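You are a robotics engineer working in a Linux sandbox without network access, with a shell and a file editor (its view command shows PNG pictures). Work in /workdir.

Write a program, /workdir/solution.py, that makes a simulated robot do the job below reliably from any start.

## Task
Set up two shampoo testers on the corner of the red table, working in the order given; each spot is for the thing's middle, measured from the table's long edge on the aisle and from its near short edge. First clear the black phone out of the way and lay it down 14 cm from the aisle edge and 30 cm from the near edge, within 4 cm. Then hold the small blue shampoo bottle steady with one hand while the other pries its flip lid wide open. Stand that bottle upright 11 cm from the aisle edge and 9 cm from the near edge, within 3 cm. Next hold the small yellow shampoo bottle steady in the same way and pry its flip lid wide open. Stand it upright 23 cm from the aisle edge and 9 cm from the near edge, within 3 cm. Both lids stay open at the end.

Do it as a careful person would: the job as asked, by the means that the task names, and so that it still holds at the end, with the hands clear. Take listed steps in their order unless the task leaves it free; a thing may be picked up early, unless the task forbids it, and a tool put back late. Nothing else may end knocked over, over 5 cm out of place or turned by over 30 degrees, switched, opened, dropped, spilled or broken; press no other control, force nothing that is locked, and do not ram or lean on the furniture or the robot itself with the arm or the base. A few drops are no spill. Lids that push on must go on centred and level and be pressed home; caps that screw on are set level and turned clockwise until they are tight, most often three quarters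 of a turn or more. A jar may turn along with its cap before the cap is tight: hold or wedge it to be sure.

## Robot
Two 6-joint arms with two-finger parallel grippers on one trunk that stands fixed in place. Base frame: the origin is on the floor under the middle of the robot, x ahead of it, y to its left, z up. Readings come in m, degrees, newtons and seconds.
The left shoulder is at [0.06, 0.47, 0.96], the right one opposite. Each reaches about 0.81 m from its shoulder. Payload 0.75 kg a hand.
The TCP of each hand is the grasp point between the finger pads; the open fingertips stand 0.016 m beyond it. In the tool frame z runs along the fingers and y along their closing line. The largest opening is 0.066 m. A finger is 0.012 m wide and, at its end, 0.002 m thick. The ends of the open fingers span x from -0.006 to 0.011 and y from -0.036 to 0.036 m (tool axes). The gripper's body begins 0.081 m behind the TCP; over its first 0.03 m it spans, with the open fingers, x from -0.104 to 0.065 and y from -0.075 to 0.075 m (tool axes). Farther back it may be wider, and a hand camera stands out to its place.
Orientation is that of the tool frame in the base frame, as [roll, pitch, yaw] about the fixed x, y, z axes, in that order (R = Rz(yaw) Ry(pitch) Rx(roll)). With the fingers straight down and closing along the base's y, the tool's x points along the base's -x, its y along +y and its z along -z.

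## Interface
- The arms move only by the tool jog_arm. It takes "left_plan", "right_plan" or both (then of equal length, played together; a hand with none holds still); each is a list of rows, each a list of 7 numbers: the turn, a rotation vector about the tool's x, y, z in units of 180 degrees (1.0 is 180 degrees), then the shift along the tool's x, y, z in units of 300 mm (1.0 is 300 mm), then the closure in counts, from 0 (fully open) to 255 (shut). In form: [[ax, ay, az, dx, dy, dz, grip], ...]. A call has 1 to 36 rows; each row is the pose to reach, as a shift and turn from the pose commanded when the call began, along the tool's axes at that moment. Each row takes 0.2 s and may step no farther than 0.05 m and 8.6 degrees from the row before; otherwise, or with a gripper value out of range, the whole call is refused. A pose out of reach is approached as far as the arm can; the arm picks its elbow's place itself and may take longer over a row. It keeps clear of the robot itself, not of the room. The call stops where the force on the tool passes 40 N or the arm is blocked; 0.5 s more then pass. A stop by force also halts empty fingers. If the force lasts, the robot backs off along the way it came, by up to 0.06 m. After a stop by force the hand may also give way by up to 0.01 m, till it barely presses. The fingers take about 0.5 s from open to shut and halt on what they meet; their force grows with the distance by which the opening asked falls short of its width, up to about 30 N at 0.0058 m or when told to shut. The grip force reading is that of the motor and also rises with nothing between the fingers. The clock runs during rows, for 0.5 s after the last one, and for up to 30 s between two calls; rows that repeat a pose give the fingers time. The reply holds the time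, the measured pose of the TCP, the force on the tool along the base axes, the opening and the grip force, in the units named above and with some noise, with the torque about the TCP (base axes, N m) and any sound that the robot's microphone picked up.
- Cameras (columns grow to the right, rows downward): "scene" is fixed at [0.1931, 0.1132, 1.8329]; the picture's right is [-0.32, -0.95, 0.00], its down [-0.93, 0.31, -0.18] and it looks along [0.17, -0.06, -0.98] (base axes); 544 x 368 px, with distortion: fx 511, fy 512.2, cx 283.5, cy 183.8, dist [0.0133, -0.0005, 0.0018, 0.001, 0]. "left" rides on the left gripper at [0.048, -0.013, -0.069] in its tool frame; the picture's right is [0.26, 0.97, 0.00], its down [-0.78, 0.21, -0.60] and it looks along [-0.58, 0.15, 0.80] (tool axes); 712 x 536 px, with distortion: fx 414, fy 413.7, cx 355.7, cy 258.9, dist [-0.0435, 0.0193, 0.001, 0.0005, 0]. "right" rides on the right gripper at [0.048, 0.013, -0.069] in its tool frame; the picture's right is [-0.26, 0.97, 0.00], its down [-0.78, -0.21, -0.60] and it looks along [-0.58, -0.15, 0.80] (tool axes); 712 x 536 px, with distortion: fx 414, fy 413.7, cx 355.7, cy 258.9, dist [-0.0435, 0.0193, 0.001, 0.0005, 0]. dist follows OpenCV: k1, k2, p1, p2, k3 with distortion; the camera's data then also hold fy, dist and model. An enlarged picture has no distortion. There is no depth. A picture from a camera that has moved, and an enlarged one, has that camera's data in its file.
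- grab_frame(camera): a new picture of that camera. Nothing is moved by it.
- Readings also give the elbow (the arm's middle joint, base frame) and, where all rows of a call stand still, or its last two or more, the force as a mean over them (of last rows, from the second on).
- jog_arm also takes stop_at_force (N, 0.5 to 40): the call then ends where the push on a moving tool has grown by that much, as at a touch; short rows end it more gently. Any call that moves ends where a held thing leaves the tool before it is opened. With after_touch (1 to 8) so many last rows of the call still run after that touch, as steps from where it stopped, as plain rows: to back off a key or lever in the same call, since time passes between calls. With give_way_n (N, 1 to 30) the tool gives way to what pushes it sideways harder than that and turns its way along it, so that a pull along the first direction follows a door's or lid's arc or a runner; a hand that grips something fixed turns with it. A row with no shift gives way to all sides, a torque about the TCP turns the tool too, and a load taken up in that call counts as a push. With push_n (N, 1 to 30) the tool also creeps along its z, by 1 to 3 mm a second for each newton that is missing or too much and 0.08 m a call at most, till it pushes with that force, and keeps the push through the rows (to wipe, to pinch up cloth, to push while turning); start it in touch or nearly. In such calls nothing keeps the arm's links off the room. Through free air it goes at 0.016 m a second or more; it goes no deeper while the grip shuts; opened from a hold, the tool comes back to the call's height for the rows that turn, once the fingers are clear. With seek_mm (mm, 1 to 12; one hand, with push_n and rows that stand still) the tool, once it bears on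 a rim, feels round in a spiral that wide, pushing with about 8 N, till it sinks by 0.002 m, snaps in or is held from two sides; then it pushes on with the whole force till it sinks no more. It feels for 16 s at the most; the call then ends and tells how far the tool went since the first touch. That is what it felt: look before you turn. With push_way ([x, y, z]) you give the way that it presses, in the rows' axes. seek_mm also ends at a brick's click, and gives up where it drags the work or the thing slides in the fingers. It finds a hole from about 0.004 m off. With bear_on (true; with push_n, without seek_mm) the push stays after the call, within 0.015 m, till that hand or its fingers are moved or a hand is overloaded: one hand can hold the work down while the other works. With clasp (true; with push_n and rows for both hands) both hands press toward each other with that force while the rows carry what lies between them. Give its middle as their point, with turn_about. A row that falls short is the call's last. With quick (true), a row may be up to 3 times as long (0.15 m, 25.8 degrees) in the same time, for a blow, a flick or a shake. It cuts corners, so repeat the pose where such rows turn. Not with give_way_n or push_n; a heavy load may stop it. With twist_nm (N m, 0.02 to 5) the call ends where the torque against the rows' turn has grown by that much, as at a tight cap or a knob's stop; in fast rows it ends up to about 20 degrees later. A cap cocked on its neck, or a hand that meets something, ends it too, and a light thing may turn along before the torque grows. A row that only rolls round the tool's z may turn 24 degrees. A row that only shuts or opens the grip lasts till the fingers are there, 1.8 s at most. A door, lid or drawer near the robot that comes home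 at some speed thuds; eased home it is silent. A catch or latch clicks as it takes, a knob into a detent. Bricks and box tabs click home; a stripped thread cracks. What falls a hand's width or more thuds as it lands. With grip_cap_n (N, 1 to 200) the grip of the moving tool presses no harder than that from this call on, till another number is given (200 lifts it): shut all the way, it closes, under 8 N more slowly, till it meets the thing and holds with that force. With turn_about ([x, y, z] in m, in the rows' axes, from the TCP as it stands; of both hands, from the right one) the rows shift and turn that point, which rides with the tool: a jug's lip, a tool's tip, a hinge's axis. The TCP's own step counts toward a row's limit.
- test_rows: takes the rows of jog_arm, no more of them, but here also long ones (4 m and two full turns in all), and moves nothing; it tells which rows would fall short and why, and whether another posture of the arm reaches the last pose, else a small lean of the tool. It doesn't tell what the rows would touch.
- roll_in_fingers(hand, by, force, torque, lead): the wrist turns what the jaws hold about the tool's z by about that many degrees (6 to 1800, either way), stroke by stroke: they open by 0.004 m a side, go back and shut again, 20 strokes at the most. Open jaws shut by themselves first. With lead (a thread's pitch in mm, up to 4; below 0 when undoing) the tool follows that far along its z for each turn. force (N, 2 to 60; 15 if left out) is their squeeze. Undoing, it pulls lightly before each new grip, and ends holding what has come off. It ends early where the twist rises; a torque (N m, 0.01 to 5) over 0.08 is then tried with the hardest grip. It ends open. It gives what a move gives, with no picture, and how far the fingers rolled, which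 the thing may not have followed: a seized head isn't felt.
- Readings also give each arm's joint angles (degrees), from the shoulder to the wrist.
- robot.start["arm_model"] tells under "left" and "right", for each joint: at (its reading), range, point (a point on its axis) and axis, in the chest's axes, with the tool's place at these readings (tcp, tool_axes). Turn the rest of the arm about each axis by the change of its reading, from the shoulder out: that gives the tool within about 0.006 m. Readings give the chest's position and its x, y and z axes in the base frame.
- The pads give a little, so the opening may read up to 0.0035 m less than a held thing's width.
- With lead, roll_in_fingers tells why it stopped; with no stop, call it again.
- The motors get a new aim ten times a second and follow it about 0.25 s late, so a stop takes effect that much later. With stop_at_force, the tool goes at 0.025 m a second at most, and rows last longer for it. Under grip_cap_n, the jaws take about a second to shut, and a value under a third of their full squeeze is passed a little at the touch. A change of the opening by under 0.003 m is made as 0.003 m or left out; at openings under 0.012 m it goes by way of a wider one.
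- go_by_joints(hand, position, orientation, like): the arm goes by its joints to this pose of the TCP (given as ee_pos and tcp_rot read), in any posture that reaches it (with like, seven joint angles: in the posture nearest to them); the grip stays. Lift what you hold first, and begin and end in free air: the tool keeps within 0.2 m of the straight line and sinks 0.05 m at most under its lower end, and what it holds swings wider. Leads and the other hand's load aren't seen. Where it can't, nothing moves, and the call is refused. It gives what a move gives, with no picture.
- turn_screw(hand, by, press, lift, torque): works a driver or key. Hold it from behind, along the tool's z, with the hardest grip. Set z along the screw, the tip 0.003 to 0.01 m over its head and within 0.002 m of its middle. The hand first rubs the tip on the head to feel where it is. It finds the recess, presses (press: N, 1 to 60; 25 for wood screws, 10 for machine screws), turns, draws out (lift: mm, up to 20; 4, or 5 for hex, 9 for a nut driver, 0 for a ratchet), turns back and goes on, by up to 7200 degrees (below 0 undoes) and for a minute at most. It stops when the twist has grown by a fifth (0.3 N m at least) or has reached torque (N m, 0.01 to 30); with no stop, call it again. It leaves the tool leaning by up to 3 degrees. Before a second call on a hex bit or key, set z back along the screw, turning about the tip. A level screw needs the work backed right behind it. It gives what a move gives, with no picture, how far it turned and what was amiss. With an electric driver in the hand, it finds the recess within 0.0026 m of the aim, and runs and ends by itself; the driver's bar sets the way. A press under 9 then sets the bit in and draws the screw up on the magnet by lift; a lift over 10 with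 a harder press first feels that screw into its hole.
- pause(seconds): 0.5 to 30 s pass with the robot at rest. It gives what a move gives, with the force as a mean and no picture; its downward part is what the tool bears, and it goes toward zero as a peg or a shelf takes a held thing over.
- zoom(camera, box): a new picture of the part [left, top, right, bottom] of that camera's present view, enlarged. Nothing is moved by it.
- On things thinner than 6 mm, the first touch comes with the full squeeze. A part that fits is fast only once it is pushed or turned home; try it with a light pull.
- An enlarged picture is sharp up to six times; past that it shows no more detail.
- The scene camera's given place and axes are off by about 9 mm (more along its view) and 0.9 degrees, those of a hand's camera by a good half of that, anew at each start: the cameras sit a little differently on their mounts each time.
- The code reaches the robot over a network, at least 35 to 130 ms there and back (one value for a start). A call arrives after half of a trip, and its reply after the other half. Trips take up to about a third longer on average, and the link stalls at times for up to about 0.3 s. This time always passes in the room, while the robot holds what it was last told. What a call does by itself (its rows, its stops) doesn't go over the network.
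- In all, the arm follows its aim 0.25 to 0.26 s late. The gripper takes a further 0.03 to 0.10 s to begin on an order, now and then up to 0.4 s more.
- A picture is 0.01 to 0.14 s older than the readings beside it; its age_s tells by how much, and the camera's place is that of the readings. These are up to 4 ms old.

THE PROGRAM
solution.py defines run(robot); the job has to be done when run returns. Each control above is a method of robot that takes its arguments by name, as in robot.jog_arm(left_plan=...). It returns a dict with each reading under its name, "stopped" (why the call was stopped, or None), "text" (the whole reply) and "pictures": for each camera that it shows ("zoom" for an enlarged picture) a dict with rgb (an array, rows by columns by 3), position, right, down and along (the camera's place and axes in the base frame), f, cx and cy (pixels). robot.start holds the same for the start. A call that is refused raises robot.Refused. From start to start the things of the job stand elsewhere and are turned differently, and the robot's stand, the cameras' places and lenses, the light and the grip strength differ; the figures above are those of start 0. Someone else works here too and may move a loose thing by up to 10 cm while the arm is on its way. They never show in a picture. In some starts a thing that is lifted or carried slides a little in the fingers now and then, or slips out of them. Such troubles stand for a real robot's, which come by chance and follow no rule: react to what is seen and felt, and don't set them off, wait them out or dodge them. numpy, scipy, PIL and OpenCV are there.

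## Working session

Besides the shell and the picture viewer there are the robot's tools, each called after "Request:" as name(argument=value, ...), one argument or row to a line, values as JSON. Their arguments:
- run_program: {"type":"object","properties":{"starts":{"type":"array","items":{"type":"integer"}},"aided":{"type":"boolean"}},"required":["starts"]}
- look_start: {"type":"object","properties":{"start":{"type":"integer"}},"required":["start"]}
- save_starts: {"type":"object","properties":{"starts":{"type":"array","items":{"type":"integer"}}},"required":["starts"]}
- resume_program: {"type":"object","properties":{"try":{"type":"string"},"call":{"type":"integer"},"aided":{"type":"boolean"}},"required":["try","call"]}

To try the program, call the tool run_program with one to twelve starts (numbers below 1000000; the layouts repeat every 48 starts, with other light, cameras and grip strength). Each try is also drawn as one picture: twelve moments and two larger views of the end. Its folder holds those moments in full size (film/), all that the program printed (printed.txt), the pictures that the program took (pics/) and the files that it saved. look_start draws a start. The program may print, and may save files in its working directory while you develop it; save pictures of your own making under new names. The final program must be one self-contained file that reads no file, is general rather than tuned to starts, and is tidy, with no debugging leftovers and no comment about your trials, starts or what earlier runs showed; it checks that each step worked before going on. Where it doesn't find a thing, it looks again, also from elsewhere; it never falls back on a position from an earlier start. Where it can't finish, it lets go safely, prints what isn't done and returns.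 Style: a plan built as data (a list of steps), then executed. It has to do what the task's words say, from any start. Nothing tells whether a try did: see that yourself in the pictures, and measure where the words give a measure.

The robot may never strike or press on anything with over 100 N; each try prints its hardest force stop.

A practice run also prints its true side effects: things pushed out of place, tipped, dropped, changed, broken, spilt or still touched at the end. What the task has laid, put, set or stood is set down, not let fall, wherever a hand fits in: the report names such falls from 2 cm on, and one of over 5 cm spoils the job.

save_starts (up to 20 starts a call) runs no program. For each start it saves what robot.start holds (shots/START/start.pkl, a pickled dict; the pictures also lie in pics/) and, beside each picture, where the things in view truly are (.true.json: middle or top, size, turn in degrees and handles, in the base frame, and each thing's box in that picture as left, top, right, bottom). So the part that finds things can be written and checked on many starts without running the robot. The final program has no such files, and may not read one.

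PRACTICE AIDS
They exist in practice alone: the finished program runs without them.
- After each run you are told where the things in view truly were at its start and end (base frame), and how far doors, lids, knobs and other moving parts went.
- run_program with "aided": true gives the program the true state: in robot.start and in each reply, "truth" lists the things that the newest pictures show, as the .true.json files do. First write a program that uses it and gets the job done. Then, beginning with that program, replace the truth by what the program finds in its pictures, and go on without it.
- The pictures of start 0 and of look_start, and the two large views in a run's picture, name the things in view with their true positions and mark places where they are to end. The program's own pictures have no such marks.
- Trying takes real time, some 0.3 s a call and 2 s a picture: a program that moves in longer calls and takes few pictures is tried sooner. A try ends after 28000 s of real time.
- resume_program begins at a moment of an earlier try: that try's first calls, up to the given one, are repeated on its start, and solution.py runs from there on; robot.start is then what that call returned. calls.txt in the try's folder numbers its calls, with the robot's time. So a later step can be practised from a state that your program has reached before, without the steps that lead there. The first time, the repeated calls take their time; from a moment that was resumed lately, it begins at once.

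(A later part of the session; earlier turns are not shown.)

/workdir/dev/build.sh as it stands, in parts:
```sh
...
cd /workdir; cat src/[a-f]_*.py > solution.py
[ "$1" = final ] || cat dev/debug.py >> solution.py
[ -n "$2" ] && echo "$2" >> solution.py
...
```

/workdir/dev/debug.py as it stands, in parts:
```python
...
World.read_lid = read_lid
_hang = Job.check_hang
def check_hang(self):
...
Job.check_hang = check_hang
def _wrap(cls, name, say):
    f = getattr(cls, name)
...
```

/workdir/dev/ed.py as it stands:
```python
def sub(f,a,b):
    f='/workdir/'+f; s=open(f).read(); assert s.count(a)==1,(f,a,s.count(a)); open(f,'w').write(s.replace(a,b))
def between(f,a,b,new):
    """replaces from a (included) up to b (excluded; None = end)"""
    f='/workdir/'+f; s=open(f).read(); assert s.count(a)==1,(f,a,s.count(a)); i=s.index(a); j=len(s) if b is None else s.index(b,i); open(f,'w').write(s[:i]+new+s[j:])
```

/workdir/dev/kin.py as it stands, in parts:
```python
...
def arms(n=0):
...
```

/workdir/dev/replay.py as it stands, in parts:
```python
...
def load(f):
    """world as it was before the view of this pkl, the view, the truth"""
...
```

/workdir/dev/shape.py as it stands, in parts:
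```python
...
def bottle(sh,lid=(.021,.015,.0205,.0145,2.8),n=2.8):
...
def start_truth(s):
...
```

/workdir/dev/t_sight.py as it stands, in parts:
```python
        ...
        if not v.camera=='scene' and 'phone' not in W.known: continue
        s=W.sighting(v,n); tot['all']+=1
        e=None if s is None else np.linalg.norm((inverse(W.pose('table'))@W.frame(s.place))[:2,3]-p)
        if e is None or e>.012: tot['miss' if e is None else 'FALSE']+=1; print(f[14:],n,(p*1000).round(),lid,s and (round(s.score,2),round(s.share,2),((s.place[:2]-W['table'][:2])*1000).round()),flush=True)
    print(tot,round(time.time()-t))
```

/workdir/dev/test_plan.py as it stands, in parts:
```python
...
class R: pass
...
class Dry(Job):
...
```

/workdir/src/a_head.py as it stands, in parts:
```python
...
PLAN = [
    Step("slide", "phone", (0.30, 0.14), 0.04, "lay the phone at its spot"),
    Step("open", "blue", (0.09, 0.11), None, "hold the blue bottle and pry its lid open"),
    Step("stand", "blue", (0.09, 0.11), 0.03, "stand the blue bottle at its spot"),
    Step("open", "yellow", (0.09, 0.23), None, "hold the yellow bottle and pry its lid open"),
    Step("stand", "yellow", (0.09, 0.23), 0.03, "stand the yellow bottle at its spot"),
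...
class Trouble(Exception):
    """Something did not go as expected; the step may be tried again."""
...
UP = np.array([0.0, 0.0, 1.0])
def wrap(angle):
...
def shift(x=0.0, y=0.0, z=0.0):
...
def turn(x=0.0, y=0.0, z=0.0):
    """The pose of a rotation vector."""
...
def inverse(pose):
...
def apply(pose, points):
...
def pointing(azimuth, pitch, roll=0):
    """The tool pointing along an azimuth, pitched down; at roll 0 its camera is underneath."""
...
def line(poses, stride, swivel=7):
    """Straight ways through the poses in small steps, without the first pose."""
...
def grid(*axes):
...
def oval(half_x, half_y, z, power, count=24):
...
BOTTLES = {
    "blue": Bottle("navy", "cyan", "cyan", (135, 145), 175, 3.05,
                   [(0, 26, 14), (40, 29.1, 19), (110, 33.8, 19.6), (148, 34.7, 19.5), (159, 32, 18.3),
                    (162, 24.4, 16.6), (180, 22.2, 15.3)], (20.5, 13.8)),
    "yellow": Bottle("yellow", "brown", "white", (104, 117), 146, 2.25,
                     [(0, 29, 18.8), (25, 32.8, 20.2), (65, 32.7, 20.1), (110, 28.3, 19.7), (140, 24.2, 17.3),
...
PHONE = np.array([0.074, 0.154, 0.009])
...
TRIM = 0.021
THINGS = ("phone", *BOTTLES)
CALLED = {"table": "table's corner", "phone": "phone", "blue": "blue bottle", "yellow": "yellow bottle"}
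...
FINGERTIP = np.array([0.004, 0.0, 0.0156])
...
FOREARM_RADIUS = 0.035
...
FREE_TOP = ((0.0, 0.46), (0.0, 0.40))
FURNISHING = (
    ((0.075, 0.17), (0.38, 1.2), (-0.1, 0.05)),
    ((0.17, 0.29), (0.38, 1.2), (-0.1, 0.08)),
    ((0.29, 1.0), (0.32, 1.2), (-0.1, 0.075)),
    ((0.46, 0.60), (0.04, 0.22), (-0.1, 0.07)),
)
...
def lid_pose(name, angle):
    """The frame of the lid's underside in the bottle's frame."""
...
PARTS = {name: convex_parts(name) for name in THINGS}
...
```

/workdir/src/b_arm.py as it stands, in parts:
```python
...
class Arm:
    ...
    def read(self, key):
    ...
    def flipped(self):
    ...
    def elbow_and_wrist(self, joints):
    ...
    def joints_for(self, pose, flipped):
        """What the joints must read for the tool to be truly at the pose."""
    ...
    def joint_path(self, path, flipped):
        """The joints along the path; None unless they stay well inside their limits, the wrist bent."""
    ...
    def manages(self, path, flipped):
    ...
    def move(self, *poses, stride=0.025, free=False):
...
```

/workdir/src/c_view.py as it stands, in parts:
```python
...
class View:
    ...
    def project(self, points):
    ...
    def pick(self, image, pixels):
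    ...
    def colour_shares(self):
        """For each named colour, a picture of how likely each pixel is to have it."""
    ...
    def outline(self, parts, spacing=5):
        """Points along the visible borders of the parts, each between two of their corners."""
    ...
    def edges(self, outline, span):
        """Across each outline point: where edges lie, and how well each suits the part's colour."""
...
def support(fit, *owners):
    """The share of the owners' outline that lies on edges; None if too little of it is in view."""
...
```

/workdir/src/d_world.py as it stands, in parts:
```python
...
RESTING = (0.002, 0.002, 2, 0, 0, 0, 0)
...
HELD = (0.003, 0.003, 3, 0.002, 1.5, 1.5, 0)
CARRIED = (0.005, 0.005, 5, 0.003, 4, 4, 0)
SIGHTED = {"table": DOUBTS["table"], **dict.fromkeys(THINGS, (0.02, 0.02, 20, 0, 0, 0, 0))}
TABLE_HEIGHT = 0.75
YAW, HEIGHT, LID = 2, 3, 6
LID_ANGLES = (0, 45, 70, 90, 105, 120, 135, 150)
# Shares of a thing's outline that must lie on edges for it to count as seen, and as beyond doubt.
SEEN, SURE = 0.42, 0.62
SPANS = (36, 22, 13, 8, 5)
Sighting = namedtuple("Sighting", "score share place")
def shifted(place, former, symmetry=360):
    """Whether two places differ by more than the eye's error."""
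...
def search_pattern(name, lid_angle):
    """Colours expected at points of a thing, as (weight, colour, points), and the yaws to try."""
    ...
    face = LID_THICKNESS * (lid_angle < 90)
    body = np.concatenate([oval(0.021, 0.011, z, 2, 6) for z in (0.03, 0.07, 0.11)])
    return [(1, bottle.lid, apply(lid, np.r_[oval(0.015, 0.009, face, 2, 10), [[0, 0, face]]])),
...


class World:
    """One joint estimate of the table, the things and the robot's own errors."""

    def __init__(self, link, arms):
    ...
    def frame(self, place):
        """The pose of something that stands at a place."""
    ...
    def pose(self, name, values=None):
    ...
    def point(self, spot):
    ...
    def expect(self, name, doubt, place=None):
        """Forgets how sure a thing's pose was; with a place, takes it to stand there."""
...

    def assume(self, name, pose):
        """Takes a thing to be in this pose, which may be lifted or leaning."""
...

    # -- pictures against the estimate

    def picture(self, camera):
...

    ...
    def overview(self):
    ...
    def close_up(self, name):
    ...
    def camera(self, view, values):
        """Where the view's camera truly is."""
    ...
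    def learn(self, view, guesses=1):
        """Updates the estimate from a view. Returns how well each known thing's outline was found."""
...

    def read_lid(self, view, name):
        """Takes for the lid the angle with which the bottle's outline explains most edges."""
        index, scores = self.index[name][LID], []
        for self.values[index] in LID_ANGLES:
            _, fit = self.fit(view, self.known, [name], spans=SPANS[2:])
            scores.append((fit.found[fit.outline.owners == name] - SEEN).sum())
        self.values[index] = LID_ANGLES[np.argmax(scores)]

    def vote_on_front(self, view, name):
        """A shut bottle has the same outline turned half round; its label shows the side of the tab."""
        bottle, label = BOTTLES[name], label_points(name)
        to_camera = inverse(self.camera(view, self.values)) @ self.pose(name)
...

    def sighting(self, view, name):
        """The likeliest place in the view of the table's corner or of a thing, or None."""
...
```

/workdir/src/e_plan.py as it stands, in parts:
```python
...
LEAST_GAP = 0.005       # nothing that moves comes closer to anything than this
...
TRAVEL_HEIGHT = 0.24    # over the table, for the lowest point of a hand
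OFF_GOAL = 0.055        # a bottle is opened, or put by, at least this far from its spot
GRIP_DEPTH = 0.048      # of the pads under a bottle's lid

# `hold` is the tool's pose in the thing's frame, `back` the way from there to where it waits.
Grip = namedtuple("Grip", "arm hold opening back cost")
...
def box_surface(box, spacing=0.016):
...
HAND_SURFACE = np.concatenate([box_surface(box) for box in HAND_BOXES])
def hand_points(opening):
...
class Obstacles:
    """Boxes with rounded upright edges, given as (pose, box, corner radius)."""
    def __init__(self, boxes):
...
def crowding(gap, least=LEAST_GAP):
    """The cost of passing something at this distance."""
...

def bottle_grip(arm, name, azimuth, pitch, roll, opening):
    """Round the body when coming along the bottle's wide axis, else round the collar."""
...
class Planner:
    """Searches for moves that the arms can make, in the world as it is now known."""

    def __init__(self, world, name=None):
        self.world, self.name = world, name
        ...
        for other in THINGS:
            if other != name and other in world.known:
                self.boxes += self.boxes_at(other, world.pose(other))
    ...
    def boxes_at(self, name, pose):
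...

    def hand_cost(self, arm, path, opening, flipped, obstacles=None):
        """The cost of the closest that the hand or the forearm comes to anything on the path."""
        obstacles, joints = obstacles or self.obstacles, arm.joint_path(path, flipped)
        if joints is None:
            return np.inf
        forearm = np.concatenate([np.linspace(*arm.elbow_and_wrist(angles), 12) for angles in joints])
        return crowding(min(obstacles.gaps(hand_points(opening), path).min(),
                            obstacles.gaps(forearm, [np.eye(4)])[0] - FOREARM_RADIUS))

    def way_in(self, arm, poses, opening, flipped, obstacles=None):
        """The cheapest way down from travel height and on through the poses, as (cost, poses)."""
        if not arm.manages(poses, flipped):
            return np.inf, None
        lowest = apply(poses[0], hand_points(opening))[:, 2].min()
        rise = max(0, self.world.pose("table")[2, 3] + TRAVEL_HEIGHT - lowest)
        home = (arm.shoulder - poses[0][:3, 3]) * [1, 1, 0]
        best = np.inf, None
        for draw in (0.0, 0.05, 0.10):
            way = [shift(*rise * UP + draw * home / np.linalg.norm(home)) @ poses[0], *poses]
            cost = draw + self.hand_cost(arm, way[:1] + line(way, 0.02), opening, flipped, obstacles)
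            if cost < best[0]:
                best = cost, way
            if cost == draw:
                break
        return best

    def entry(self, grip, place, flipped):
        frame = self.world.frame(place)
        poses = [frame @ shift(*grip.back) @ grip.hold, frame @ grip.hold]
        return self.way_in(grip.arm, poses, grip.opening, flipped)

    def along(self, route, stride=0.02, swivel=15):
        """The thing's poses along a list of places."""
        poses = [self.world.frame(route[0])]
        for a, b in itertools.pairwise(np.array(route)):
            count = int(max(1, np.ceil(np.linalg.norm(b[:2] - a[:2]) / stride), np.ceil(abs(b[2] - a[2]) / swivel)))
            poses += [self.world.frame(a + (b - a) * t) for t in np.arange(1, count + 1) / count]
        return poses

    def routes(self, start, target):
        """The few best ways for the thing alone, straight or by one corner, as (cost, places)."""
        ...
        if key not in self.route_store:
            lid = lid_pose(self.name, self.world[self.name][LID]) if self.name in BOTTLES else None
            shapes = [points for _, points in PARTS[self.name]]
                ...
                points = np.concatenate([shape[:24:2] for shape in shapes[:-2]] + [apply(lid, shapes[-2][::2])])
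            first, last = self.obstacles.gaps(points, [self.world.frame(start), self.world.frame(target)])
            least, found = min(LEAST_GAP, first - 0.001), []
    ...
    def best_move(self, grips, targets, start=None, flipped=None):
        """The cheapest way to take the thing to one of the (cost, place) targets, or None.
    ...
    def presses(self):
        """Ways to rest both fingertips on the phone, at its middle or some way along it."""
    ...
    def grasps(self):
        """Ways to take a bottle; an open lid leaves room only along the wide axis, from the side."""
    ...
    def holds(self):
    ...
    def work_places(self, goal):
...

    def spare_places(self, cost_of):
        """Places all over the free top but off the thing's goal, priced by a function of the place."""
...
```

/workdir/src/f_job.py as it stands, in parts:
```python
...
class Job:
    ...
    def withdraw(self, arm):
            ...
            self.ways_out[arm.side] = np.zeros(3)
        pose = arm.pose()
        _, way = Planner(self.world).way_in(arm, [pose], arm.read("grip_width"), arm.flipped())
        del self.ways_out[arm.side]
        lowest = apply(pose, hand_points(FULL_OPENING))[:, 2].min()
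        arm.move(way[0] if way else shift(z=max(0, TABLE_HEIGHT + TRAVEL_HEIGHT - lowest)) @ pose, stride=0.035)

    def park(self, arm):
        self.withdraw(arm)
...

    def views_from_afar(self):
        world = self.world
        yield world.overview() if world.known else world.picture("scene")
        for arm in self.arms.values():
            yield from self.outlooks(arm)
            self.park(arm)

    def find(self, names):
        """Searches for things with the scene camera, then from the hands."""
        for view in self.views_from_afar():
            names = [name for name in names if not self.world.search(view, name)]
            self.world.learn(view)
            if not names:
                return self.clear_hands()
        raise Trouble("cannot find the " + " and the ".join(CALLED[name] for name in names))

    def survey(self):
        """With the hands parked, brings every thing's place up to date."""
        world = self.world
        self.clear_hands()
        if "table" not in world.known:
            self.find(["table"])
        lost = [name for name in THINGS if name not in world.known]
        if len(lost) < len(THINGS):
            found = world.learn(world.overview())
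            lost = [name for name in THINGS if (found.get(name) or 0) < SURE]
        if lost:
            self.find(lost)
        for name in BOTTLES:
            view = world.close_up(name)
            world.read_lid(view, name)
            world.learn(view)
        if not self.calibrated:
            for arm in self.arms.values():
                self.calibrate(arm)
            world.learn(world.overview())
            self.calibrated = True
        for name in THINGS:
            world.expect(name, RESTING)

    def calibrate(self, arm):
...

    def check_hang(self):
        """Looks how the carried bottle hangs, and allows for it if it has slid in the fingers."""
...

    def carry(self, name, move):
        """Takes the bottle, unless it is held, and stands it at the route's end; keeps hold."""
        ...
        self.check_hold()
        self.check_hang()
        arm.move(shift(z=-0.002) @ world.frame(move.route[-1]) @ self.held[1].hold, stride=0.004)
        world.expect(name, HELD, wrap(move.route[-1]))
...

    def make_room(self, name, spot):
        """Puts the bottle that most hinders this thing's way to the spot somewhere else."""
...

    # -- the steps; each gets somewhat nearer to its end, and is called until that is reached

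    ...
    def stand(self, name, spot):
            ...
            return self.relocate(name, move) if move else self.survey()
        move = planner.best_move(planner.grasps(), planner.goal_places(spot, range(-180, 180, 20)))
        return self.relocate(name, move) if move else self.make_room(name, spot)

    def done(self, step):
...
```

```bash
cd /workdir && cp -r src /tmp/src_015 && python3 - <<'EOF'
import sys; sys.path.insert(0,'dev')
from ed import *
f='src/d_world.py'
sub(f,"CARRIED = (0.005, 0.005, 5, 0.003, 4, 4, 0)\n","")
between(f,"    def assume(self, name, pose):","    # -- pictures against","")
between(f,"    body = np.concatenate([oval(0.021, 0.011","\n\nclass World:",'''    top, around = (apply(lid, oval(*halves, face, 2, 12)) for halves in ((0.015, 0.009), (0.028, 0.022)))
    body = np.concatenate([oval(0.021, 0.011, z, 2, 6) for z in (0.03, 0.07, 0.11)])
    halo = np.concatenate([oval(0.043, 0.030, z, 2, 8) for z in (0.0, 0.05, 0.10)])
    return [(0.7, bottle.lid, top), (-0.5, bottle.body, top), (-0.5, bottle.lid, around),
            (1, bottle.body, body), (-0.5, "red", body), (-1, bottle.body, halo),
            (0.5, "red", halo[:8])], np.arange(0, 360 if lid_angle else 180, 30)


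def is_free(spots):
    low, high = np.array(FURNISHING)[:, :2].transpose(2, 0, 1)
    return ~((spots[:, None] > low) & (spots[:, None] < high)).all(2).any(1)
''')
between(f,"    def read_lid(self, view, name):","    def vote_on_front",'''    def read_lid(self, view, name):
        """Takes for the lid the angle with which the bottle's outline explains most edges."""
        index, scores = self.index[name][LID], {self[name][LID]: 0}
        for self.values[index] in LID_ANGLES:
            _, fit = self.fit(view, self.known, [name], spans=SPANS[2:])
            score = (fit.found[fit.outline.owners == name] - SEEN).sum()
            if score > 0:
                scores[self.values[index]] = score
        self.values[index] = max(scores, key=scores.get)

''')
between(f,"    def sighting(self, view, name):",None,'''    def sightings(self, view, name):
        """Likely places in the view of the table's corner or of a thing, the best first."""
        pattern, yaws = search_pattern(name, self[name][LID])
        ranges = CORNER_RANGE if name == "table" else FREE_TOP + self["table"][:2, None]
        xs, ys = (np.arange(*ends, 0.005) for ends in ranges)
        shares, to_camera = view.colour_shares(), inverse(self.camera(view, self.values))
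        origins = apply(to_camera, grid(xs, ys, (self.pose("table")[2, 3],)))[:, None]
        scores = np.array([sum(weight * view.pick(shares[kind], view.project(
            origins + points @ (to_camera @ turn(z=yaw))[:3, :3].T)).mean(1) for weight, kind, points in pattern)
            for yaw in yaws])
        if name != "table":
            scores *= is_free(grid(xs, ys) - self["table"][:2])
        scores = scores.reshape(len(yaws), len(xs), len(ys))
        best = scores.max(0)
        peaks = sorted(zip(*np.nonzero((best == maximum_filter(best, 7)) & (best > 0.3))), key=lambda peak: -best[peak])
        guesses = [(best[i, j], (xs[i], ys[j], yaws[scores[:, i, j].argmax()])) for i, j in peaks[:4]]
        if guesses and self.place(name).any():
            guesses.append((guesses[0][0], self.place(name)))

        trial, sightings = copy.copy(self), []
        trial.values, trial.covariance = self.values.copy(), self.covariance.copy()
        for likeness, place in guesses:
            trial.expect(name, SIGHTED[name], place)
            _, fit = trial.fit(view, sorted({name, *self.known}), [name], spans=SPANS[1:])
            share = support(fit, name) or 0
            if share >= SEEN - 0.1:
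                sightings.append(Sighting(share + likeness / 2, share, tuple(fit.values[:3])))
        return sorted(sightings, reverse=True)

    def adopt(self, name, sighting):
        x, y, yaw = sighting.place
        if name in BOTTLES and self[name][LID] == 0:
            self.front_votes[name] = min(self.front_votes[name], 0.02)
            yaw = wrap(yaw + 180 * (abs(wrap(yaw - self[name][YAW])) > 90))
        self.expect(name, SIGHTED[name], (x, y, yaw))
        self.known.append(name)

    def forget(self, name):
        self.known = [known for known in self.known if known != name]

    def has_moved(self, view, name, share):
        """Whether a thing with this share of its outline found is gone, or shows better elsewhere."""
        if share is None or share >= SURE:
            return False
        return share < SEEN / 2 or any(
            sighting.share > max(share, SEEN) + 0.1 and shifted(sighting.place, self.place(name), 180)
            for sighting in self.sightings(view, name))
''')
sub(f,"TABLE_HEIGHT = 0.75\n","TABLE_HEIGHT = 0.75\nCORNER_RANGE = ((0.12, 0.5), (-0.4, 0.15))      # where the table's corner is searched for\n")
EOF
cd dev && python3 - <<'EOF'
s=open('t_sight.py').read()
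s=s.replace("s=W.sighting(v,n); tot['all']+=1","W.values[W.index[n][:3]]=0; S=W.sightings(v,n); tot['all']+=1; E=[np.linalg.norm((inverse(W.pose('table'))@W.frame(s.place))[:2,3]-p) for s in S]; s=S[0] if S else None; fs=[round(x.share,2) for x,e in zip(S,E) if e>.012]\n        if fs and max(fs)>.5: print('  high false',f[14:],n,fs,[round(e*1000) for e in E])")
s=s.replace("(p*1000).round(),lid,s and","(p*1000).round(),lid,[round(e*1000) for e in E],s and")
open('t_sight.py','w').write(s)
EOF
export OMP_NUM_THREADS=1; (python3 t_sight.py 0 yellow,blue,phone scene > /tmp/s0 & python3 t_sight.py 1 yellow,blue,phone scene > /tmp/s1; wait; cat /tmp/s0 /tmp/s1)
```

```text
014_start1/v107_scene.pkl blue [141. 150.] -0.0 [] None
  high false 014_start32/v003_scene.pkl phone [np.float64(0.53), np.float64(0.35)] [3, 224, 190]
015_start14/v104_scene.pkl yellow [ 62. 327.] -0.0 [] None
Counter({'all': 73, 'miss': 2}) 61
  high false 014_start24/v075_scene.pkl blue [np.float64(0.55)] [2, 17]
Counter({'all': 68}) 53
```

```bash
cd /workdir/dev && cat > t_one.py <<'EOF'
from replay import *
for f,n in [('014_start1/v107_scene.pkl','blue'),('015_start14/v104_scene.pkl','yellow'),('014_start18/v003_scene.pkl','yellow'),('014_start32/v003_scene.pkl','phone')]:
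    J,W,v,T=load('/workdir/runs/'+f); print(f,n,W[n][:3]-[*W['table'][:2],0],W[n][LID], T[n]['yaw']); W.values[W.index[n][:3]]=0
    _fit=World.fit
    def fit(self,view,names,blocks,start=None,spans=None):
        p=self.place(n).copy(); out=''
        for sp in (SPANS[1:],SPANS[2:],SPANS[3:]):
            r=_fit(self,view,names,blocks,start,sp); out+=f" | {r[1].values[:3]-[*self['table'][:2],0]} {support(r[1],n) or 0:.2f}"
        print('  ',p-[*self['table'][:2],0],out); return r
    World.fit=fit; np.set_printoptions(precision=3); W.sightings(v,n); World.fit=_fit
EOF
python3 t_one.py
```

```text
014_start1/v107_scene.pkl blue [  0.14   0.15 -74.5 ] 10.0 -74.0
   [  0.14   0.15 180.  ]  | [  0.128   0.137 173.044] 0.34 | [  0.144   0.146 184.987] 0.23 | [  0.148   0.149 182.925] 0.23
   [ 0.26  0.28 60.  ]  | [ 0.259  0.282 60.742] 0.05 | [ 0.259  0.282 61.262] 0.05 | [ 0.26   0.282 59.673] 0.05
   [  0.275   0.205 240.   ]  | [  0.278   0.203 237.762] 0.21 | [  0.278   0.202 235.732] 0.21 | [  0.278   0.203 237.284] 0.22
   [  0.3    0.21 150.  ]  | [  0.289   0.208 157.031] 0.23 | [  0.288   0.208 157.83 ] 0.21 | [  0.305   0.204 157.199] 0.16
015_start14/v104_scene.pkl yellow [  0.06   0.33 -45.  ] 0.0 -45.0
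   [ 0.07  0.32 60.  ]  | [ 0.068  0.333 64.894] 0.24 | [ 0.069  0.332 66.981] 0.25 | [ 0.068  0.333 70.866] 0.27
   [ 0.27   0.375 60.   ]  | [ 0.263  0.364 53.946] 0.30 | [ 0.263  0.365 60.223] 0.28 | [ 0.263  0.38  69.331] 0.28
   [0.455 0.01  0.   ]  | [0.454 0.001 0.032] 0.29 | [ 0.451  0.002 -3.7  ] 0.28 | [ 0.452  0.002 -1.687] 0.34
   [ 0.04  0.19 30.  ]  | [ 0.038  0.192 21.225] 0.12 | [ 0.051  0.196 27.219] 0.14 | [ 0.04   0.192 23.42 ] 0.10
014_start18/v003_scene.pkl yellow [-0.258  0.093  0.   ] 0.0 -90.0
   [ 0.235  0.305 90.   ]  | [ 0.229  0.308 90.394] 0.69 | [ 0.229  0.308 90.568] 0.68 | [ 0.229  0.308 90.229] 0.67
   [0.    0.335 0.   ]  | [-0.005  0.343 -1.629] 0.25 | [-0.005  0.343  0.172] 0.25 | [-0.004  0.341 -5.572] 0.22
   [0.005 0.08  0.   ]  | [-0.004  0.075 -2.416] 0.19 | [-0.004  0.075 -2.149] 0.17 | [-0.003  0.076 -0.969] 0.19
   [0.    0.055 0.   ]  | [-0.003  0.047 -0.327] 0.17 | [-0.003  0.047 -0.07 ] 0.17 | [-0.003  0.047 -3.096] 0.16
014_start32/v003_scene.pkl phone [-0.244  0.159  0.   ] 0.0 77.0
   [ 0.125  0.09  80.   ]  | [ 0.126  0.087 77.026] 0.85 | [ 0.126  0.087 77.027] 0.85 | [ 0.126  0.087 77.033] 0.85
   [ 0.1    0.275 90.   ]  | [ 0.106  0.275 93.854] 0.35 | [ 0.105  0.275 93.364] 0.35 | [ 0.106  0.275 93.413] 0.34
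   [  0.13   0.24 160.  ]  | [  0.122   0.235 159.642] 0.15 | [  0.126   0.234 162.665] 0.16 | [  0.126   0.236 161.804] 0.15
   [ 0.    0.28 80.  ]  | [-0.004  0.267 94.377] 0.53 | [-0.004  0.266 94.209] 0.54 | [-0.005  0.266 94.07 ] 0.51
```

```bash
cd /workdir && python3 - <<'EOF'
import sys; sys.path.insert(0,'dev')
from ed import *
f='src/d_world.py'
between(f,"        guesses = [(best[i, j]","    def adopt(",'''        swivels = yaws[::2] if name in BOTTLES else (0,)
        sightings = [max(self.sighting(view, name, (xs[i], ys[j], yaws[scores[:, i, j].argmax()] + swivel), best[i, j])
                         for swivel in swivels) for i, j in peaks[:3]]
        if self.place(name).any():
            sightings.append(self.sighting(view, name, self.place(name), best.max()))
        return sorted((sighting for sighting in sightings if sighting.share >= SEEN - 0.1), reverse=True)

    def sighting(self, view, name, place, likeness):
        """The thing fitted to the view from a rough place, leaving the estimate as it is."""
        trial = copy.copy(self)
        trial.values, trial.covariance = self.values.copy(), self.covariance.copy()
        trial.expect(name, SIGHTED[name], place)
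        _, fit = trial.fit(view, sorted({name, *self.known}), [name], spans=SPANS[2:])
        share = support(fit, name) or 0
        return Sighting(share + likeness / 2, share, tuple(fit.values[:3]))

''')
sub(f,"    return ~((spots[:, None] > low) & (spots[:, None] < high)).all(2).any(1)","    return (spots > TRIM).all(1) & ~((spots[:, None] > low) & (spots[:, None] < high)).all(2).any(1)")
EOF
cd dev; export OMP_NUM_THREADS=1; (python3 t_sight.py 0 yellow,blue,phone scene > /tmp/s0 & python3 t_sight.py 1 yellow,blue,phone scene > /tmp/s1; wait; cat /tmp/s0 /tmp/s1)
```

```text
Counter({'all': 73}) 69
  high false 014_start24/v075_scene.pkl blue [np.float64(0.55)] [2, 17]
Counter({'all': 68}) 61
```

```bash
cd /workdir && python3 - <<'EOF'
import sys; sys.path.insert(0,'dev')
from ed import *
f='src/f_job.py'
between(f,"    def views_from_afar(self):","        if not self.calibrated:",'''    def views_from_afar(self):
        world = self.world
        yield world.overview() if world.known else world.picture("scene")
        for arm in self.arms.values():
            for view in self.outlooks(arm):
                if world.known:
                    world.learn(view, guesses=10)
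                yield view
            self.park(arm)

    def is_there(self, name):
        """Whether a close look, with the hands out of the way, shows the thing where it is thought to be."""
        world = self.world
        self.clear_hands()
        view = world.overview() if name == "table" else world.close_up(name)
        if name in BOTTLES:
            world.read_lid(view, name)
        return (world.learn(view)[name] or 0) >= SEEN

    def find(self, name):
        """Searches with the scene camera, then from the hands, until a sighting is borne out."""
        world = self.world
        world.forget(name)
        for view in self.views_from_afar():
            for sighting in world.sightings(view, name):
                world.adopt(name, sighting)
                if self.is_there(name) or sighting.share >= SURE:
                    return
                world.forget(name)
        raise Trouble(f"cannot find the {CALLED[name]}")

    def survey(self):
        """With the hands parked, brings every thing's place up to date."""
        world = self.world
        self.clear_hands()
        if "table" not in world.known:
            self.find("table")
        view = world.overview()
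        found = world.learn(view)
        for name in THINGS:
            if name not in found or world.has_moved(view, name, found[name]) or not self.is_there(name):
                self.find(name)
''')
between(f,"    def check_hang(self):","    def carry(self","")
sub(f,"        self.check_hang()\n","")
sub(f,"@ self.held[1].hold, stride=0.004)","@ grip.hold, stride=0.004)")
between(f,"        pose = arm.pose()\n        _, way = Planner","    def park(self",'''        del self.ways_out[arm.side]
        arm.move(Planner(self.world).way_up(arm), stride=0.035)

''')
between(f,"    def make_room(self, name, spot):","    # -- the steps",'''    def make_room(self, name, plan):
        """Puts a shut bottle out of the way of the move that plan(planner) finds if none stood about."""
        world = self.world
        others = [other for other in BOTTLES if other != name and world[other][LID] < WIDE_OPEN]
        planner = Planner(world, name, ignored=others)
        wanted = plan(planner)
        swept = planner.swept(wanted) if wanted else None
        for other in sorted(others, key=lambda other: planner.gap(other, world.place(other), swept)) if wanted else ():
            here, mover = world.place(other), Planner(world, other)
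            places = mover.spare_places(lambda place: crowding(planner.gap(other, place, swept) - LEAST_GAP)
                                        + from_bench(world, place))
            aside = mover.best_move(mover.grasps(), [(cost, place) for cost, place in places if shifted(place, here)])
            if aside:
                return self.relocate(other, aside)
        raise Trouble(f"there is no clear way for the {CALLED[name]}")

''')
EOF
sed -n '/def slide/,/def pry/p' src/f_job.py
```

```text
    def slide(self, name, spot):
        """The phone is wider than the fingers open, so they press on its face and slide it."""
        planner, yaw = Planner(self.world, name), self.world[name][YAW]
        move = planner.best_move(planner.presses(), [(cost + abs(place[2] - yaw) / 100, place) for cost, place
                                                     in planner.goal_places(spot, yaw + np.arange(-75, 76, 25))])
        if not move:
            return self.make_room(name, spot)
        self.reach_for(name, move)
        self.lead(name, move.grip, move.route, -PRESS)
        self.survey()

    def open(self, name, spot):
        """Brings the bottle into the left hand where there is room, and pries with the right."""
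        planner, start = Planner(self.world, name), self.world.place(name)
        places = planner.work_places(spot)
        if not places:
            return self.make_room(name, spot)
        direct, ideal = planner.best_move(planner.holds(), places), places[0][1]
        content = direct and (direct.cost < 2 or name in self.fetched)
        fetch = None if content else planner.best_move(planner.grasps(), places)
        if direct and (not fetch or direct.cost < fetch.cost + 1):
            self.carry(name, direct)
            return self.pry(name)
        self.fetched.add(name)
        if not fetch and np.linalg.norm(start[:2] - ideal[:2]) > 0.06:
            fetch = planner.best_move(planner.grasps(), planner.spare_places(
                lambda place: 10 * np.linalg.norm(np.subtract(place, ideal)[:2]) + abs(wrap(place[2] - ideal[2])) / 200))
        return self.relocate(name, fetch) if fetch else self.make_room(name, spot)

    def pry(self, name):
```

```bash
cd /workdir && python3 - <<'EOF'
import sys; sys.path.insert(0,'dev')
from ed import *
f='src/f_job.py'
between(f,"    def make_room(self, name, plan):","    def open(self",'''    def make_room(self, name, spot, plan):
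        """Puts a shut bottle out of the way of the move that plan(planner, spot) finds without it."""
        world = self.world
        others = [other for other in BOTTLES if other != name and world[other][LID] < WIDE_OPEN]
        planner = Planner(world, name, ignored=others)
        wanted = plan(planner, spot)
        if wanted:
            swept = planner.swept(wanted)
            for other in sorted(others, key=lambda other: Planner(world, other).gap(world.place(other), swept)):
                aside = Planner(world, other).move_aside(swept)
                if aside:
                    return self.relocate(other, aside)
        raise Trouble(f"there is no clear way for the {CALLED[name]}")

    # -- the steps; each gets somewhat nearer to its end, and is called until that is reached

    def slide(self, name, spot):
        """The phone is wider than the fingers open, so they press on its face and slide it."""
        move = Planner(self.world, name).slide_to(spot)
        if not move:
            return self.make_room(name, spot, Planner.slide_to)
        self.reach_for(name, move)
        self.lead(name, move.grip, move.route, -PRESS)
        self.survey()

''')
between(f,"    def open(self","    def pry(self",'''    def open(self, name, spot):
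        """Brings the bottle into the left hand where there is room, and pries with the right."""
        planner = Planner(self.world, name)
        places = planner.work_places(spot)
        direct = planner.best_move(planner.holds(), places)
        content = direct and (direct.cost < 2 or name in self.fetched)
        fetch = None if content else planner.best_move(planner.grasps(), places)
        if direct and (not fetch or direct.cost < fetch.cost + 1):
            self.carry(name, direct)
            return self.pry(name)
        self.fetched.add(name)
        if places and not fetch:
            fetch = planner.move_toward(places[0][1])
        return self.relocate(name, fetch) if fetch else self.make_room(name, spot, Planner.fetch_for)

''')
sub(f,'''        move = planner.best_move(planner.grasps(), planner.goal_places(spot, range(-180, 180, 20)))
        return self.relocate(name, move) if move else self.make_room(name, spot)
''','''        move = planner.carry_to(spot)
        return self.relocate(name, move) if move else self.make_room(name, spot, Planner.carry_to)
''')
f='src/e_plan.py'
sub(f,"def __init__(self, world, name=None):","def __init__(self, world, name=None, ignored=()):")
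sub(f,"            if other != name and other in world.known:","            if other in world.known and other not in (name, *ignored):")
between(f,"    def hand_cost(self","    def entry(self",'''    def hand_cost(self, arm, path, opening, flipped, obstacles=None):
        """The cost of the closest that the hand or the forearm comes to anything on the path."""
        obstacles, joints = obstacles or self.obstacles, arm.joint_path(path, flipped)
        if joints is None:
            return np.inf
        forearm = np.concatenate([np.linspace(*arm.elbow_and_wrist(angles), 12) for angles in joints])
        return crowding(min(obstacles.gaps(hand_points(opening), path).min(),
                            obstacles.gaps(forearm, [np.eye(4)])[0] - FOREARM_RADIUS))

    def overhead(self, arm, pose, opening):
        """Poses at travel height over a pose, each drawn farther toward the shoulder, as (draw, pose)."""
        lowest = apply(pose, hand_points(opening))[:, 2].min()
        rise = max(0, self.world.pose("table")[2, 3] + TRAVEL_HEIGHT - lowest)
        home = (arm.shoulder - pose[:3, 3]) * [1, 1, 0]
        return [(draw, shift(*rise * UP + draw * home / np.linalg.norm(home)) @ pose) for draw in (0.0, 0.05, 0.10)]

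    def way_in(self, arm, poses, opening, flipped, obstacles=None):
        """The cheapest way down from travel height and on through the poses, as (cost, poses)."""
        best = np.inf, None
        for draw, top in self.overhead(arm, poses[0], opening) if arm.manages(poses, flipped) else ():
            cost = draw + self.hand_cost(arm, [top] + line([top, *poses], 0.02), opening, flipped, obstacles)
            if cost < best[0]:
                best = cost, [top, *poses]
            if cost == draw:
                break
        return best

    def way_up(self, arm):
        """The pose at travel height that the hand, from where it is, reaches with most room."""
        pose, opening = arm.pose(), arm.read("grip_width")

        def cost(draw, top):
            gaps = self.obstacles.gaps(hand_points(opening), line([pose, top], 0.02))
            return draw + np.mean([crowding(gap, 0) for gap in gaps]) + 10 * (not arm.manages([top], arm.flipped()))

        return min(self.overhead(arm, pose, opening), key=lambda option: cost(*option))[1]

''')
between(f,"    def spare_places(self",None,'''    def spare_move(self, cost_of):
        """The cheapest move of the bottle to a new place off its goal, each place priced by a function."""
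        goal, here = next(step.spot for step in PLAN if step.thing == self.name), self.world.place(self.name)
        places = [(*self.world.point(spot), yaw) for *spot, yaw
                  in grid(np.arange(0.06, 0.32, 0.05), np.arange(0.08, 0.34, 0.05), range(-180, 180, 45))
                  if np.linalg.norm(np.subtract(spot, goal)) > OFF_GOAL]
        priced = sorted((cost_of(place), place) for place in places if np.linalg.norm(place[:2] - here[:2]) > 0.03)
        return self.best_move(self.grasps(), priced[:80])

    def move_toward(self, ideal):
        if np.linalg.norm(self.world.place(self.name)[:2] - ideal[:2]) < 0.06:
            return None
        return self.spare_move(lambda place: remoteness(place, ideal))

    def move_aside(self, swept):
        ideal = (*self.world.point(ASIDE[self.name]), -75)
        return self.spare_move(lambda place: crowding(self.gap(place, swept) - LEAST_GAP) + remoteness(place, ideal) / 2)

    def swept(self, move):
        """Points that the hand and the thing pass in a move."""
        frames, hand = self.along(move.route), hand_points(move.grip.opening)[::3]
        tools = line(move.entry, 0.03) + [frame @ move.grip.hold for frame in frames]
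        return np.concatenate([apply(tool, hand) for tool in tools] + [apply(frame, self.surface()) for frame in frames])

    def gap(self, place, points):
        """How far the points stay from the thing if it stands at the place."""
        return Obstacles(self.boxes_at(self.name, self.world.frame(place))).gaps(points, [np.eye(4)])[0]

    def slide_to(self, spot):
        yaw = self.world[self.name][YAW]
        places = self.goal_places(spot, yaw + np.arange(-75, 76, 25))
        return self.best_move(self.presses(), [(cost + abs(place[2] - yaw) / 100, place) for cost, place in places])

    def carry_to(self, spot):
        return self.best_move(self.grasps(), self.goal_places(spot, range(-180, 180, 20)))

    def fetch_for(self, spot):
        return self.best_move(self.grasps(), self.work_places(spot))
''')
between(f,"            lid = lid_pose(self.name, self.world[self.name][LID]) if","            first, last =","            points = self.surface()\n")
sub(f,"    def routes(self, start, target):",'''    def surface(self):
        """Points on the thing, in its own frame."""
        shapes = [points for _, points in PARTS[self.name]]
        if self.name not in BOTTLES:
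            return np.r_[shapes[0], box_surface(((-0.037, 0.037), (-0.065, 0.065), (0.004, 0.005)))]
        lid = apply(lid_pose(self.name, self.world[self.name][LID]), shapes[-2][::2])
        return np.concatenate([shape[:24:2] for shape in shapes[:-2]] + [lid])

    def routes(self, start, target):''')
sub(f,"def bottle_grip(",'''def remoteness(place, ideal):
    """The cost of standing at one place in stead of another."""
    return 10 * np.linalg.norm(np.subtract(place, ideal)[:2]) + abs(wrap(place[2] - ideal[2])) / 200


def bottle_grip(''')
sub(f,"in stead","instead")
sub(f,"GRIP_DEPTH = 0.048      # of the pads under a bottle's lid\n","GRIP_DEPTH = 0.048      # of the pads under a bottle's lid\nASIDE = {\"blue\": (0.08, 0.20), \"yellow\": (0.22, 0.30)}      # spots where a bottle is least in the way\n")
f='dev/debug.py'
between(f,"_hang = Job.check_hang","def _wrap(","")
EOF
cd dev; export OMP_NUM_THREADS=1; (python3 test_plan.py "[14,23,15]" > /tmp/s0; python3 t_rand.py "[100,110,158]" >> /tmp/s0 ) & python3 t_rand.py "[170,188,119,167,173,177]" > /tmp/s1; wait; cat /tmp/s0 /tmp/s1
```

```text
14 22s | b:l p15 o66 n0 ->6,18,-90 c0.7 | p:l p65 o46 n0 ->30,14,-119 c6.5 | b:l p15 o66 n0 ->14,15,-75 c0.6 PRY -90 0.0 | b:l p15 o66 n0 ->9,11,-90 c0.4 | y:l p40 o66 n0 ->6,29,-60 c0.9 | y:lF p15 o66 n0 ->6,29,-60 c0.3 PRY -90 0.0 | y:lF p15 o66 n0 ->9,23,-90 c0.5
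23 54s | b:r p15 o66 n0 ->11,28,-90 c1.3 | p:r p65 o46 n0 ->30,14,177 c1.0 | b:l p15 o66 n0 ->10,18,-75 c0.7 PRY -90 0.0 | b:l p15 o66 n0 ->9,11,-80 c0.4 | y:l p70 o66 n0 ->6,32,-75 c1.3 | y:l p15 o66 n0 ->10,29,-75 c0.5 PRY -90 0.0 | y:l p15 o66 n0 ->9,23,-100 c0.5
15 32s | p:r p78 o46 n1 ->30,14,176 c0.9 | b:l p15 o66 n0 ->6,18,-75 c1.5 | b:l p15 o66 n0 ->6,18,-75 c0.4 PRY -90 0.0 | b:l p15 o66 n0 ->8,11,-80 c3.7 | y:l p90 o66 n0 ->14,29,-75 c1.0 | y:lF p20 o66 n0 ->10,29,-60 c0.5 PRY -90 0.2 | y:lF p20 o66 n0 ->9,23,-100 c0.5
100 yellow [12. 23.] 4 27s | p:r p65 o46 n0 ->30,14,98 c0.8 | b:l p15 o54 n0 ->6,29,-75 c1.3 PRY -90 0.0 | y:r p40 o54 n0 ->21,28,-90 c1.9 | b:l p15 o66 n0 ->9,11,-80 c0.8 | y:l p40 o66 n0 ->14,26,-75 c0.6 | y:l p15 o66 n0 ->14,26,-75 c0.3 PRY -90 0.0 | y:l p15 o66 n0 ->9,23,-100 c0.4
110 blue [ 7. 22.] 14 48s | y:l p40 o66 n0 ->6,33,-90 c1.9 | p:l p56 o46 n1 ->30,14,-94 c1.5 | b:r p15 o66 n0 ->16,18,-90 c1.2 | b:l p55 o66 n0 ->21,23,-90 c0.9 | y:l p15 o66 n0 ->6,13,-90 c2.1 | b:l p20 o66 n0 ->6,22,-75 c0.9 PRY -90 0.2 | y:l p90 o66 n1 ->21,23,-90 c2.8 | b:l p15 o66 n0 ->9,11,-80 c0.6 | y:l p20 o66 n1 ->6,29,-60 c1.0 PRY -90 0.2 | y:l p20 o66 n0 ->9,23,-90 c0.5
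158 blue [15. 33.] 14 19s | b:l p25 o54 n0 ->6,18,-90 c1.6 | p:l p65 o46 n0 ->30,14,-119 c6.5 | b:l p15 o66 n0 ->14,15,-75 c0.6 PRY -90 0.0 | b:l p15 o66 n0 ->9,11,-90 c0.4 | y:l p40 o66 n0 ->6,29,-60 c0.9 | y:lF p15 o66 n0 ->6,29,-60 c0.3 PRY -90 0.0 | y:lF p15 o66 n0 ->9,23,-90 c0.5
170 yellow [29. 20.] 26 67s | y:l p70 o66 n0 ->21,28,-180 c1.0 | p:r p65 o46 n0 ->30,14,-143 c0.6 | b:l p15 o66 n0 ->6,18,-75 c0.7 PRY -90 0.0 | b:l p15 o66 n0 ->9,11,-80 c0.5 | y:l p90 o66 n0 ->14,26,-75 c0.8 | y:l p15 o66 n0 ->14,26,-75 c0.3 PRY -90 0.0 | y:l p15 o66 n0 ->9,23,-100 c0.4
188 blue [ 8. 15.] 44 27s | p:r p41 o46 n0 ->30,14,-2 c3.6 | b:l p15 o66 n0 ->14,15,-75 c0.5 PRY -90 0.0 | b:l p15 o66 n0 ->9,11,-90 c0.4 | y:l p40 o66 n0 ->14,29,-75 c0.7 | y:l p20 o66 n0 ->14,26,-75 c0.4 PRY -90 0.2 | y:l p20 o66 n0 ->9,23,-100 c0.4
119 blue [22. 10.] 23 57s | b:r p40 o66 n1 ->11,28,-90 c1.6 | p:r p65 o46 n0 ->30,14,177 c1.0 | b:l p15 o66 n0 ->10,18,-75 c0.7 PRY -90 0.0 | b:l p15 o66 n0 ->9,11,-80 c0.4 | y:l p70 o66 n0 ->6,32,-75 c1.3 | y:l p15 o66 n0 ->10,29,-75 c0.5 PRY -90 0.0 | y:l p15 o66 n0 ->9,23,-100 c0.5
167 yellow [16. 33.] 23 57s | b:r p15 o66 n1 ->6,28,-90 c1.3 | p:r p65 o46 n0 ->30,14,177 c1.0 | b:r p15 o66 n0 ->6,18,-75 c0.7 | b:lF p20 o66 n0 ->10,18,-45 c0.6 PRY -90 0.2 | b:lF p20 o66 n0 ->9,11,-70 c0.5 | y:l p90 o66 n0 ->14,29,-75 c0.8 | y:l p20 o66 n0 ->14,26,-75 c0.4 PRY -90 0.2 | y:l p20 o66 n0 ->9,23,-100 c0.4
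173 yellow [11. 24.] 29 22s | p:r p78 o46 n0 ->30,14,-26 c0.5 | b:rF p15 o66 n0 ->6,18,-30 c3.3 | b:l p15 o54 n0 ->6,18,-30 c3.8 PRY -90F 0.3 | b:l p15 o54 n0 ->9,11,-30 c1.6 | y:lF p15 o66 n0 ->10,29,-60 c0.5 PRY -90 0.0 | y:lF p15 o66 n0 ->9,23,-100 c0.5
177 yellow [12. 25.] 33 26s | p:r p65 o46 n0 ->30,14,-70 c0.7 | b:lF p15 o66 n0 ->6,32,-60 c0.9 PRY -90 0.0 | y:rF p15 o66 n0 ->21,28,45 c1.0 | b:lF p15 o66 n0 ->9,11,-60 c0.9 | y:l p70 o66 n0 ->14,26,-75 c0.9 | y:l p15 o66 n0 ->14,26,-75 c0.3 PRY -90 0.0 | y:l p15 o66 n0 ->9,23,-100 c0.4
```

```bash
cd /workdir/dev && cat > t_14.py <<'EOF'
from test_plan import *
for s in (14,23,15):
    r=R(); r.start=pickle.load(open(f'/workdir/shots/{s}/start.pkl','rb')); J=Dry(r); W=J.world; T=start_truth(s)
    for n in('table',*THINGS): W.expect(n,RESTING,T[n]); W.known.append(n)
    A=J.arms['right']; print(s,T,A.upper_length,A.fore_length,A.hand_length,A.crook,A.limits.tolist())
    P=Planner(W,'phone'); fr=W.pose('phone'); tips=shift(-0.0088, 0, -FINGERTIP[2])
    for along in (0,.042,-.042,.055,-.055):
      for pitch in (33,37,41):
        out=[]
        for az in (20,40,55,70):
            pose=fr@shift(0,along,PHONE[2])@pointing(az-T['phone'][2],pitch)@tips
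            j=A.joints_for(pose,False); out.append(f"{j[2]-A.crook:.0f}/{j[4]:.0f}/{P.obstacles.gaps(hand_points(.046),[pose])[0]*1000:.0f}")
        print(along,pitch,out,'lowest',round((apply(pose,HAND_SURFACE)[:,2].min()-.75)*1000))
EOF
python3 t_14.py
```

```text
14 {'phone': array([  0.52,   0.12, -94.  ]), 'table': array([ 0.29, -0.11,  0.  ]), 'blue': array([  0.38,   0.18, -90.  ]), 'yellow': array([  0.52,   0.21, -90.  ])} 0.30579893721201845 0.30005387849517956 0.199818517660401 11.230154127342566 [[-175.0, 175.0], [-104.0, 70.0], [2.0, 178.0], [-175.0, 175.0], [-105.0, 126.0], [-175.0, 175.0]]
0 33 ['0/46/0', '29/17/27', '33/10/40', '24/25/46'] lowest 5
0 37 ['0/48/0', '23/23/27', '27/17/40', '17/30/45'] lowest 12
0 41 ['0/51/0', '13/32/27', '19/27/39', '0/41/45'] lowest 19
0.042 33 ['0/43/24', '0/28/42', '0/27/47', '0/36/51'] lowest 5
0.042 37 ['0/46/18', '0/33/40', '0/32/47', '0/39/50'] lowest 12
0.042 41 ['0/49/12', '0/38/38', '0/37/46', '0/43/50'] lowest 19
-0.042 33 ['18/43/0', '42/17/0', '45/2/24', '41/18/46'] lowest 5
-0.042 37 ['11/47/0', '38/20/0', '42/9/19', '37/21/43'] lowest 12
-0.042 41 ['0/53/0', '33/25/0', '37/17/15', '32/26/37'] lowest 19
0.055 33 ['0/43/16', '0/28/44', '0/27/53', '0/36/57'] lowest 5
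0.055 37 ['0/45/11', '0/33/42', '0/32/52', '0/40/56'] lowest 12
0.055 41 ['0/48/7', '0/37/37', '0/37/51', '0/43/56'] lowest 19
-0.055 33 ['23/43/0', '45/18/0', '49/1/23', '45/16/38'] lowest 5
-0.055 37 ['18/45/0', '41/20/0', '45/8/18', '42/18/36'] lowest 12
-0.055 41 ['8/50/0', '36/24/0', '41/15/12', '37/23/33'] lowest 19
23 {'phone': array([  0.38,  -0.09, 177.  ]), 'table': array([ 0.29, -0.21,  0.  ]), 'blue': array([  0.47,  -0.03, -90.  ]), 'yellow': array([  0.51,   0.06, 164.  ])} 0.3058206664043489 0.3000408138903772 0.19971594828656022 11.225372295185789 [[-175.0, 175.0], [-104.0, 70.0], [2.0, 178.0], [-175.0, 175.0], [-105.0, 126.0], [-175.0, 175.0]]
0 33 ['106/42/23', '113/38/36', '113/38/61', '110/39/58'] lowest 5
0 37 ['105/37/36', '111/32/50', '112/31/63', '109/33/58'] lowest 12
0 41 ['104/32/49', '110/25/63', '110/24/62', '107/28/57'] lowest 19
0.042 33 ['114/44/21', '120/43/35', '120/43/59', '116/44/87'] lowest 5
0.042 37 ['114/39/35', '119/36/48', '119/36/70', '115/38/88'] lowest 12
0.042 41 ['112/33/48', '117/29/61', '117/29/72', '114/32/88'] lowest 19
-0.042 33 ['96/40/24', '104/34/38', '106/33/45', '103/35/41'] lowest 5
-0.042 37 ['95/36/38', '103/27/49', '104/26/45', '102/29/40'] lowest 12
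-0.042 41 ['94/32/51', '101/21/48', '102/19/44', '100/23/39'] lowest 19
0.055 33 ['117/45/21', '122/45/35', '122/45/58', '118/45/86'] lowest 5
0.055 37 ['116/39/34', '121/37/48', '121/37/69', '117/39/87'] lowest 12
0.055 41 ['115/34/48', '120/30/61', '119/30/72', '115/33/89'] lowest 19
-0.055 33 ['93/40/24', '102/33/38', '103/31/44', '101/33/38'] lowest 5
-0.055 37 ['92/36/38', '100/26/47', '102/24/44', '99/27/36'] lowest 12
-0.055 41 ['91/33/51', '98/20/47', '100/17/43', '98/22/34'] lowest 19
15 {'phone': array([  0.38,  -0.1 , 176.  ]), 'table': array([ 0.24, -0.21,  0.  ]), 'blue': array([  0.35,   0.06, -90.  ]), 'yellow': array([ 0.41,  0.03, 86.  ])} 0.305830296079378 0.3000291152538367 0.1997146714690736 11.227312296189265 [[-175.0, 175.0], [-104.0, 70.0], [2.0, 178.0], [-175.0, 175.0], [-105.0, 126.0], [-175.0, 175.0]]
0 33 ['109/43/20', '116/40/34', '116/40/58', '113/41/85'] lowest 5
0 37 ['108/38/33', '114/33/47', '115/33/68', '111/35/86'] lowest 12
0 41 ['107/33/47', '113/26/60', '113/26/71', '110/29/87'] lowest 19
0.042 33 ['117/46/18', '123/45/32', '123/45/55', '118/45/82'] lowest 5
0.042 37 ['116/40/32', '122/38/45', '121/38/65', '117/39/83'] lowest 12
0.042 41 ['115/34/45', '120/31/58', '120/31/68', '116/33/84'] lowest 19
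-0.042 33 ['100/41/22', '107/35/36', '109/35/50', '106/36/56'] lowest 5
-0.042 37 ['99/37/35', '106/29/43', '107/28/49', '105/30/56'] lowest 12
-0.042 41 ['97/32/35', '104/23/43', '105/21/49', '103/25/55'] lowest 19
0.055 33 ['120/47/18', '125/47/31', '125/47/55', '120/46/81'] lowest 5
0.055 37 ['119/40/31', '124/39/45', '123/39/64', '119/40/82'] lowest 12
0.055 41 ['118/35/44', '122/32/57', '122/32/67', '118/35/84'] lowest 19
-0.055 33 ['97/41/23', '105/34/33', '106/33/39', '104/35/45'] lowest 5
-0.055 37 ['96/36/26', '103/28/32', '105/26/39', '102/29/45'] lowest 12
-0.055 41 ['94/33/25', '101/22/32', '103/19/38', '100/23/44'] lowest 19
```

```bash
cd /workdir/dev && cat > t_14.py <<'EOF'
from test_plan import *
s=14
r=R(); r.start=pickle.load(open(f'/workdir/shots/{s}/start.pkl','rb')); J=Dry(r); W=J.world; T=start_truth(s)
for n in('table',*THINGS): W.expect(n,RESTING,T[n]); W.known.append(n)
A=J.arms['right']; P=Planner(W,'phone'); yaw=T['phone'][2]
for g in P.presses():
    if g.arm is A:
        c,e=P.entry(g,tuple(T['phone']),False)
        if c<np.inf:
            z=(W.pose('phone')@g.hold)[:3,2]; print('az',round(np.degrees(np.arctan2(z[1],z[0]))),'pitch',round(np.degrees(np.arcsin(-z[2]))),round(g.cost,2),round(c,2))
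            for d in range(-75,76,25):
                t=(*W.point((.30,.14)),yaw+d); j=A.joints_for(W.frame(t)@g.hold,False); print('   ',d,round(P.entry(g,t,False)[0],2),round(j[2]-A.crook),round(j[4]),len(P.routes(tuple(T['phone']),t)))
EOF
python3 t_14.py
```

```text
(no output)
```

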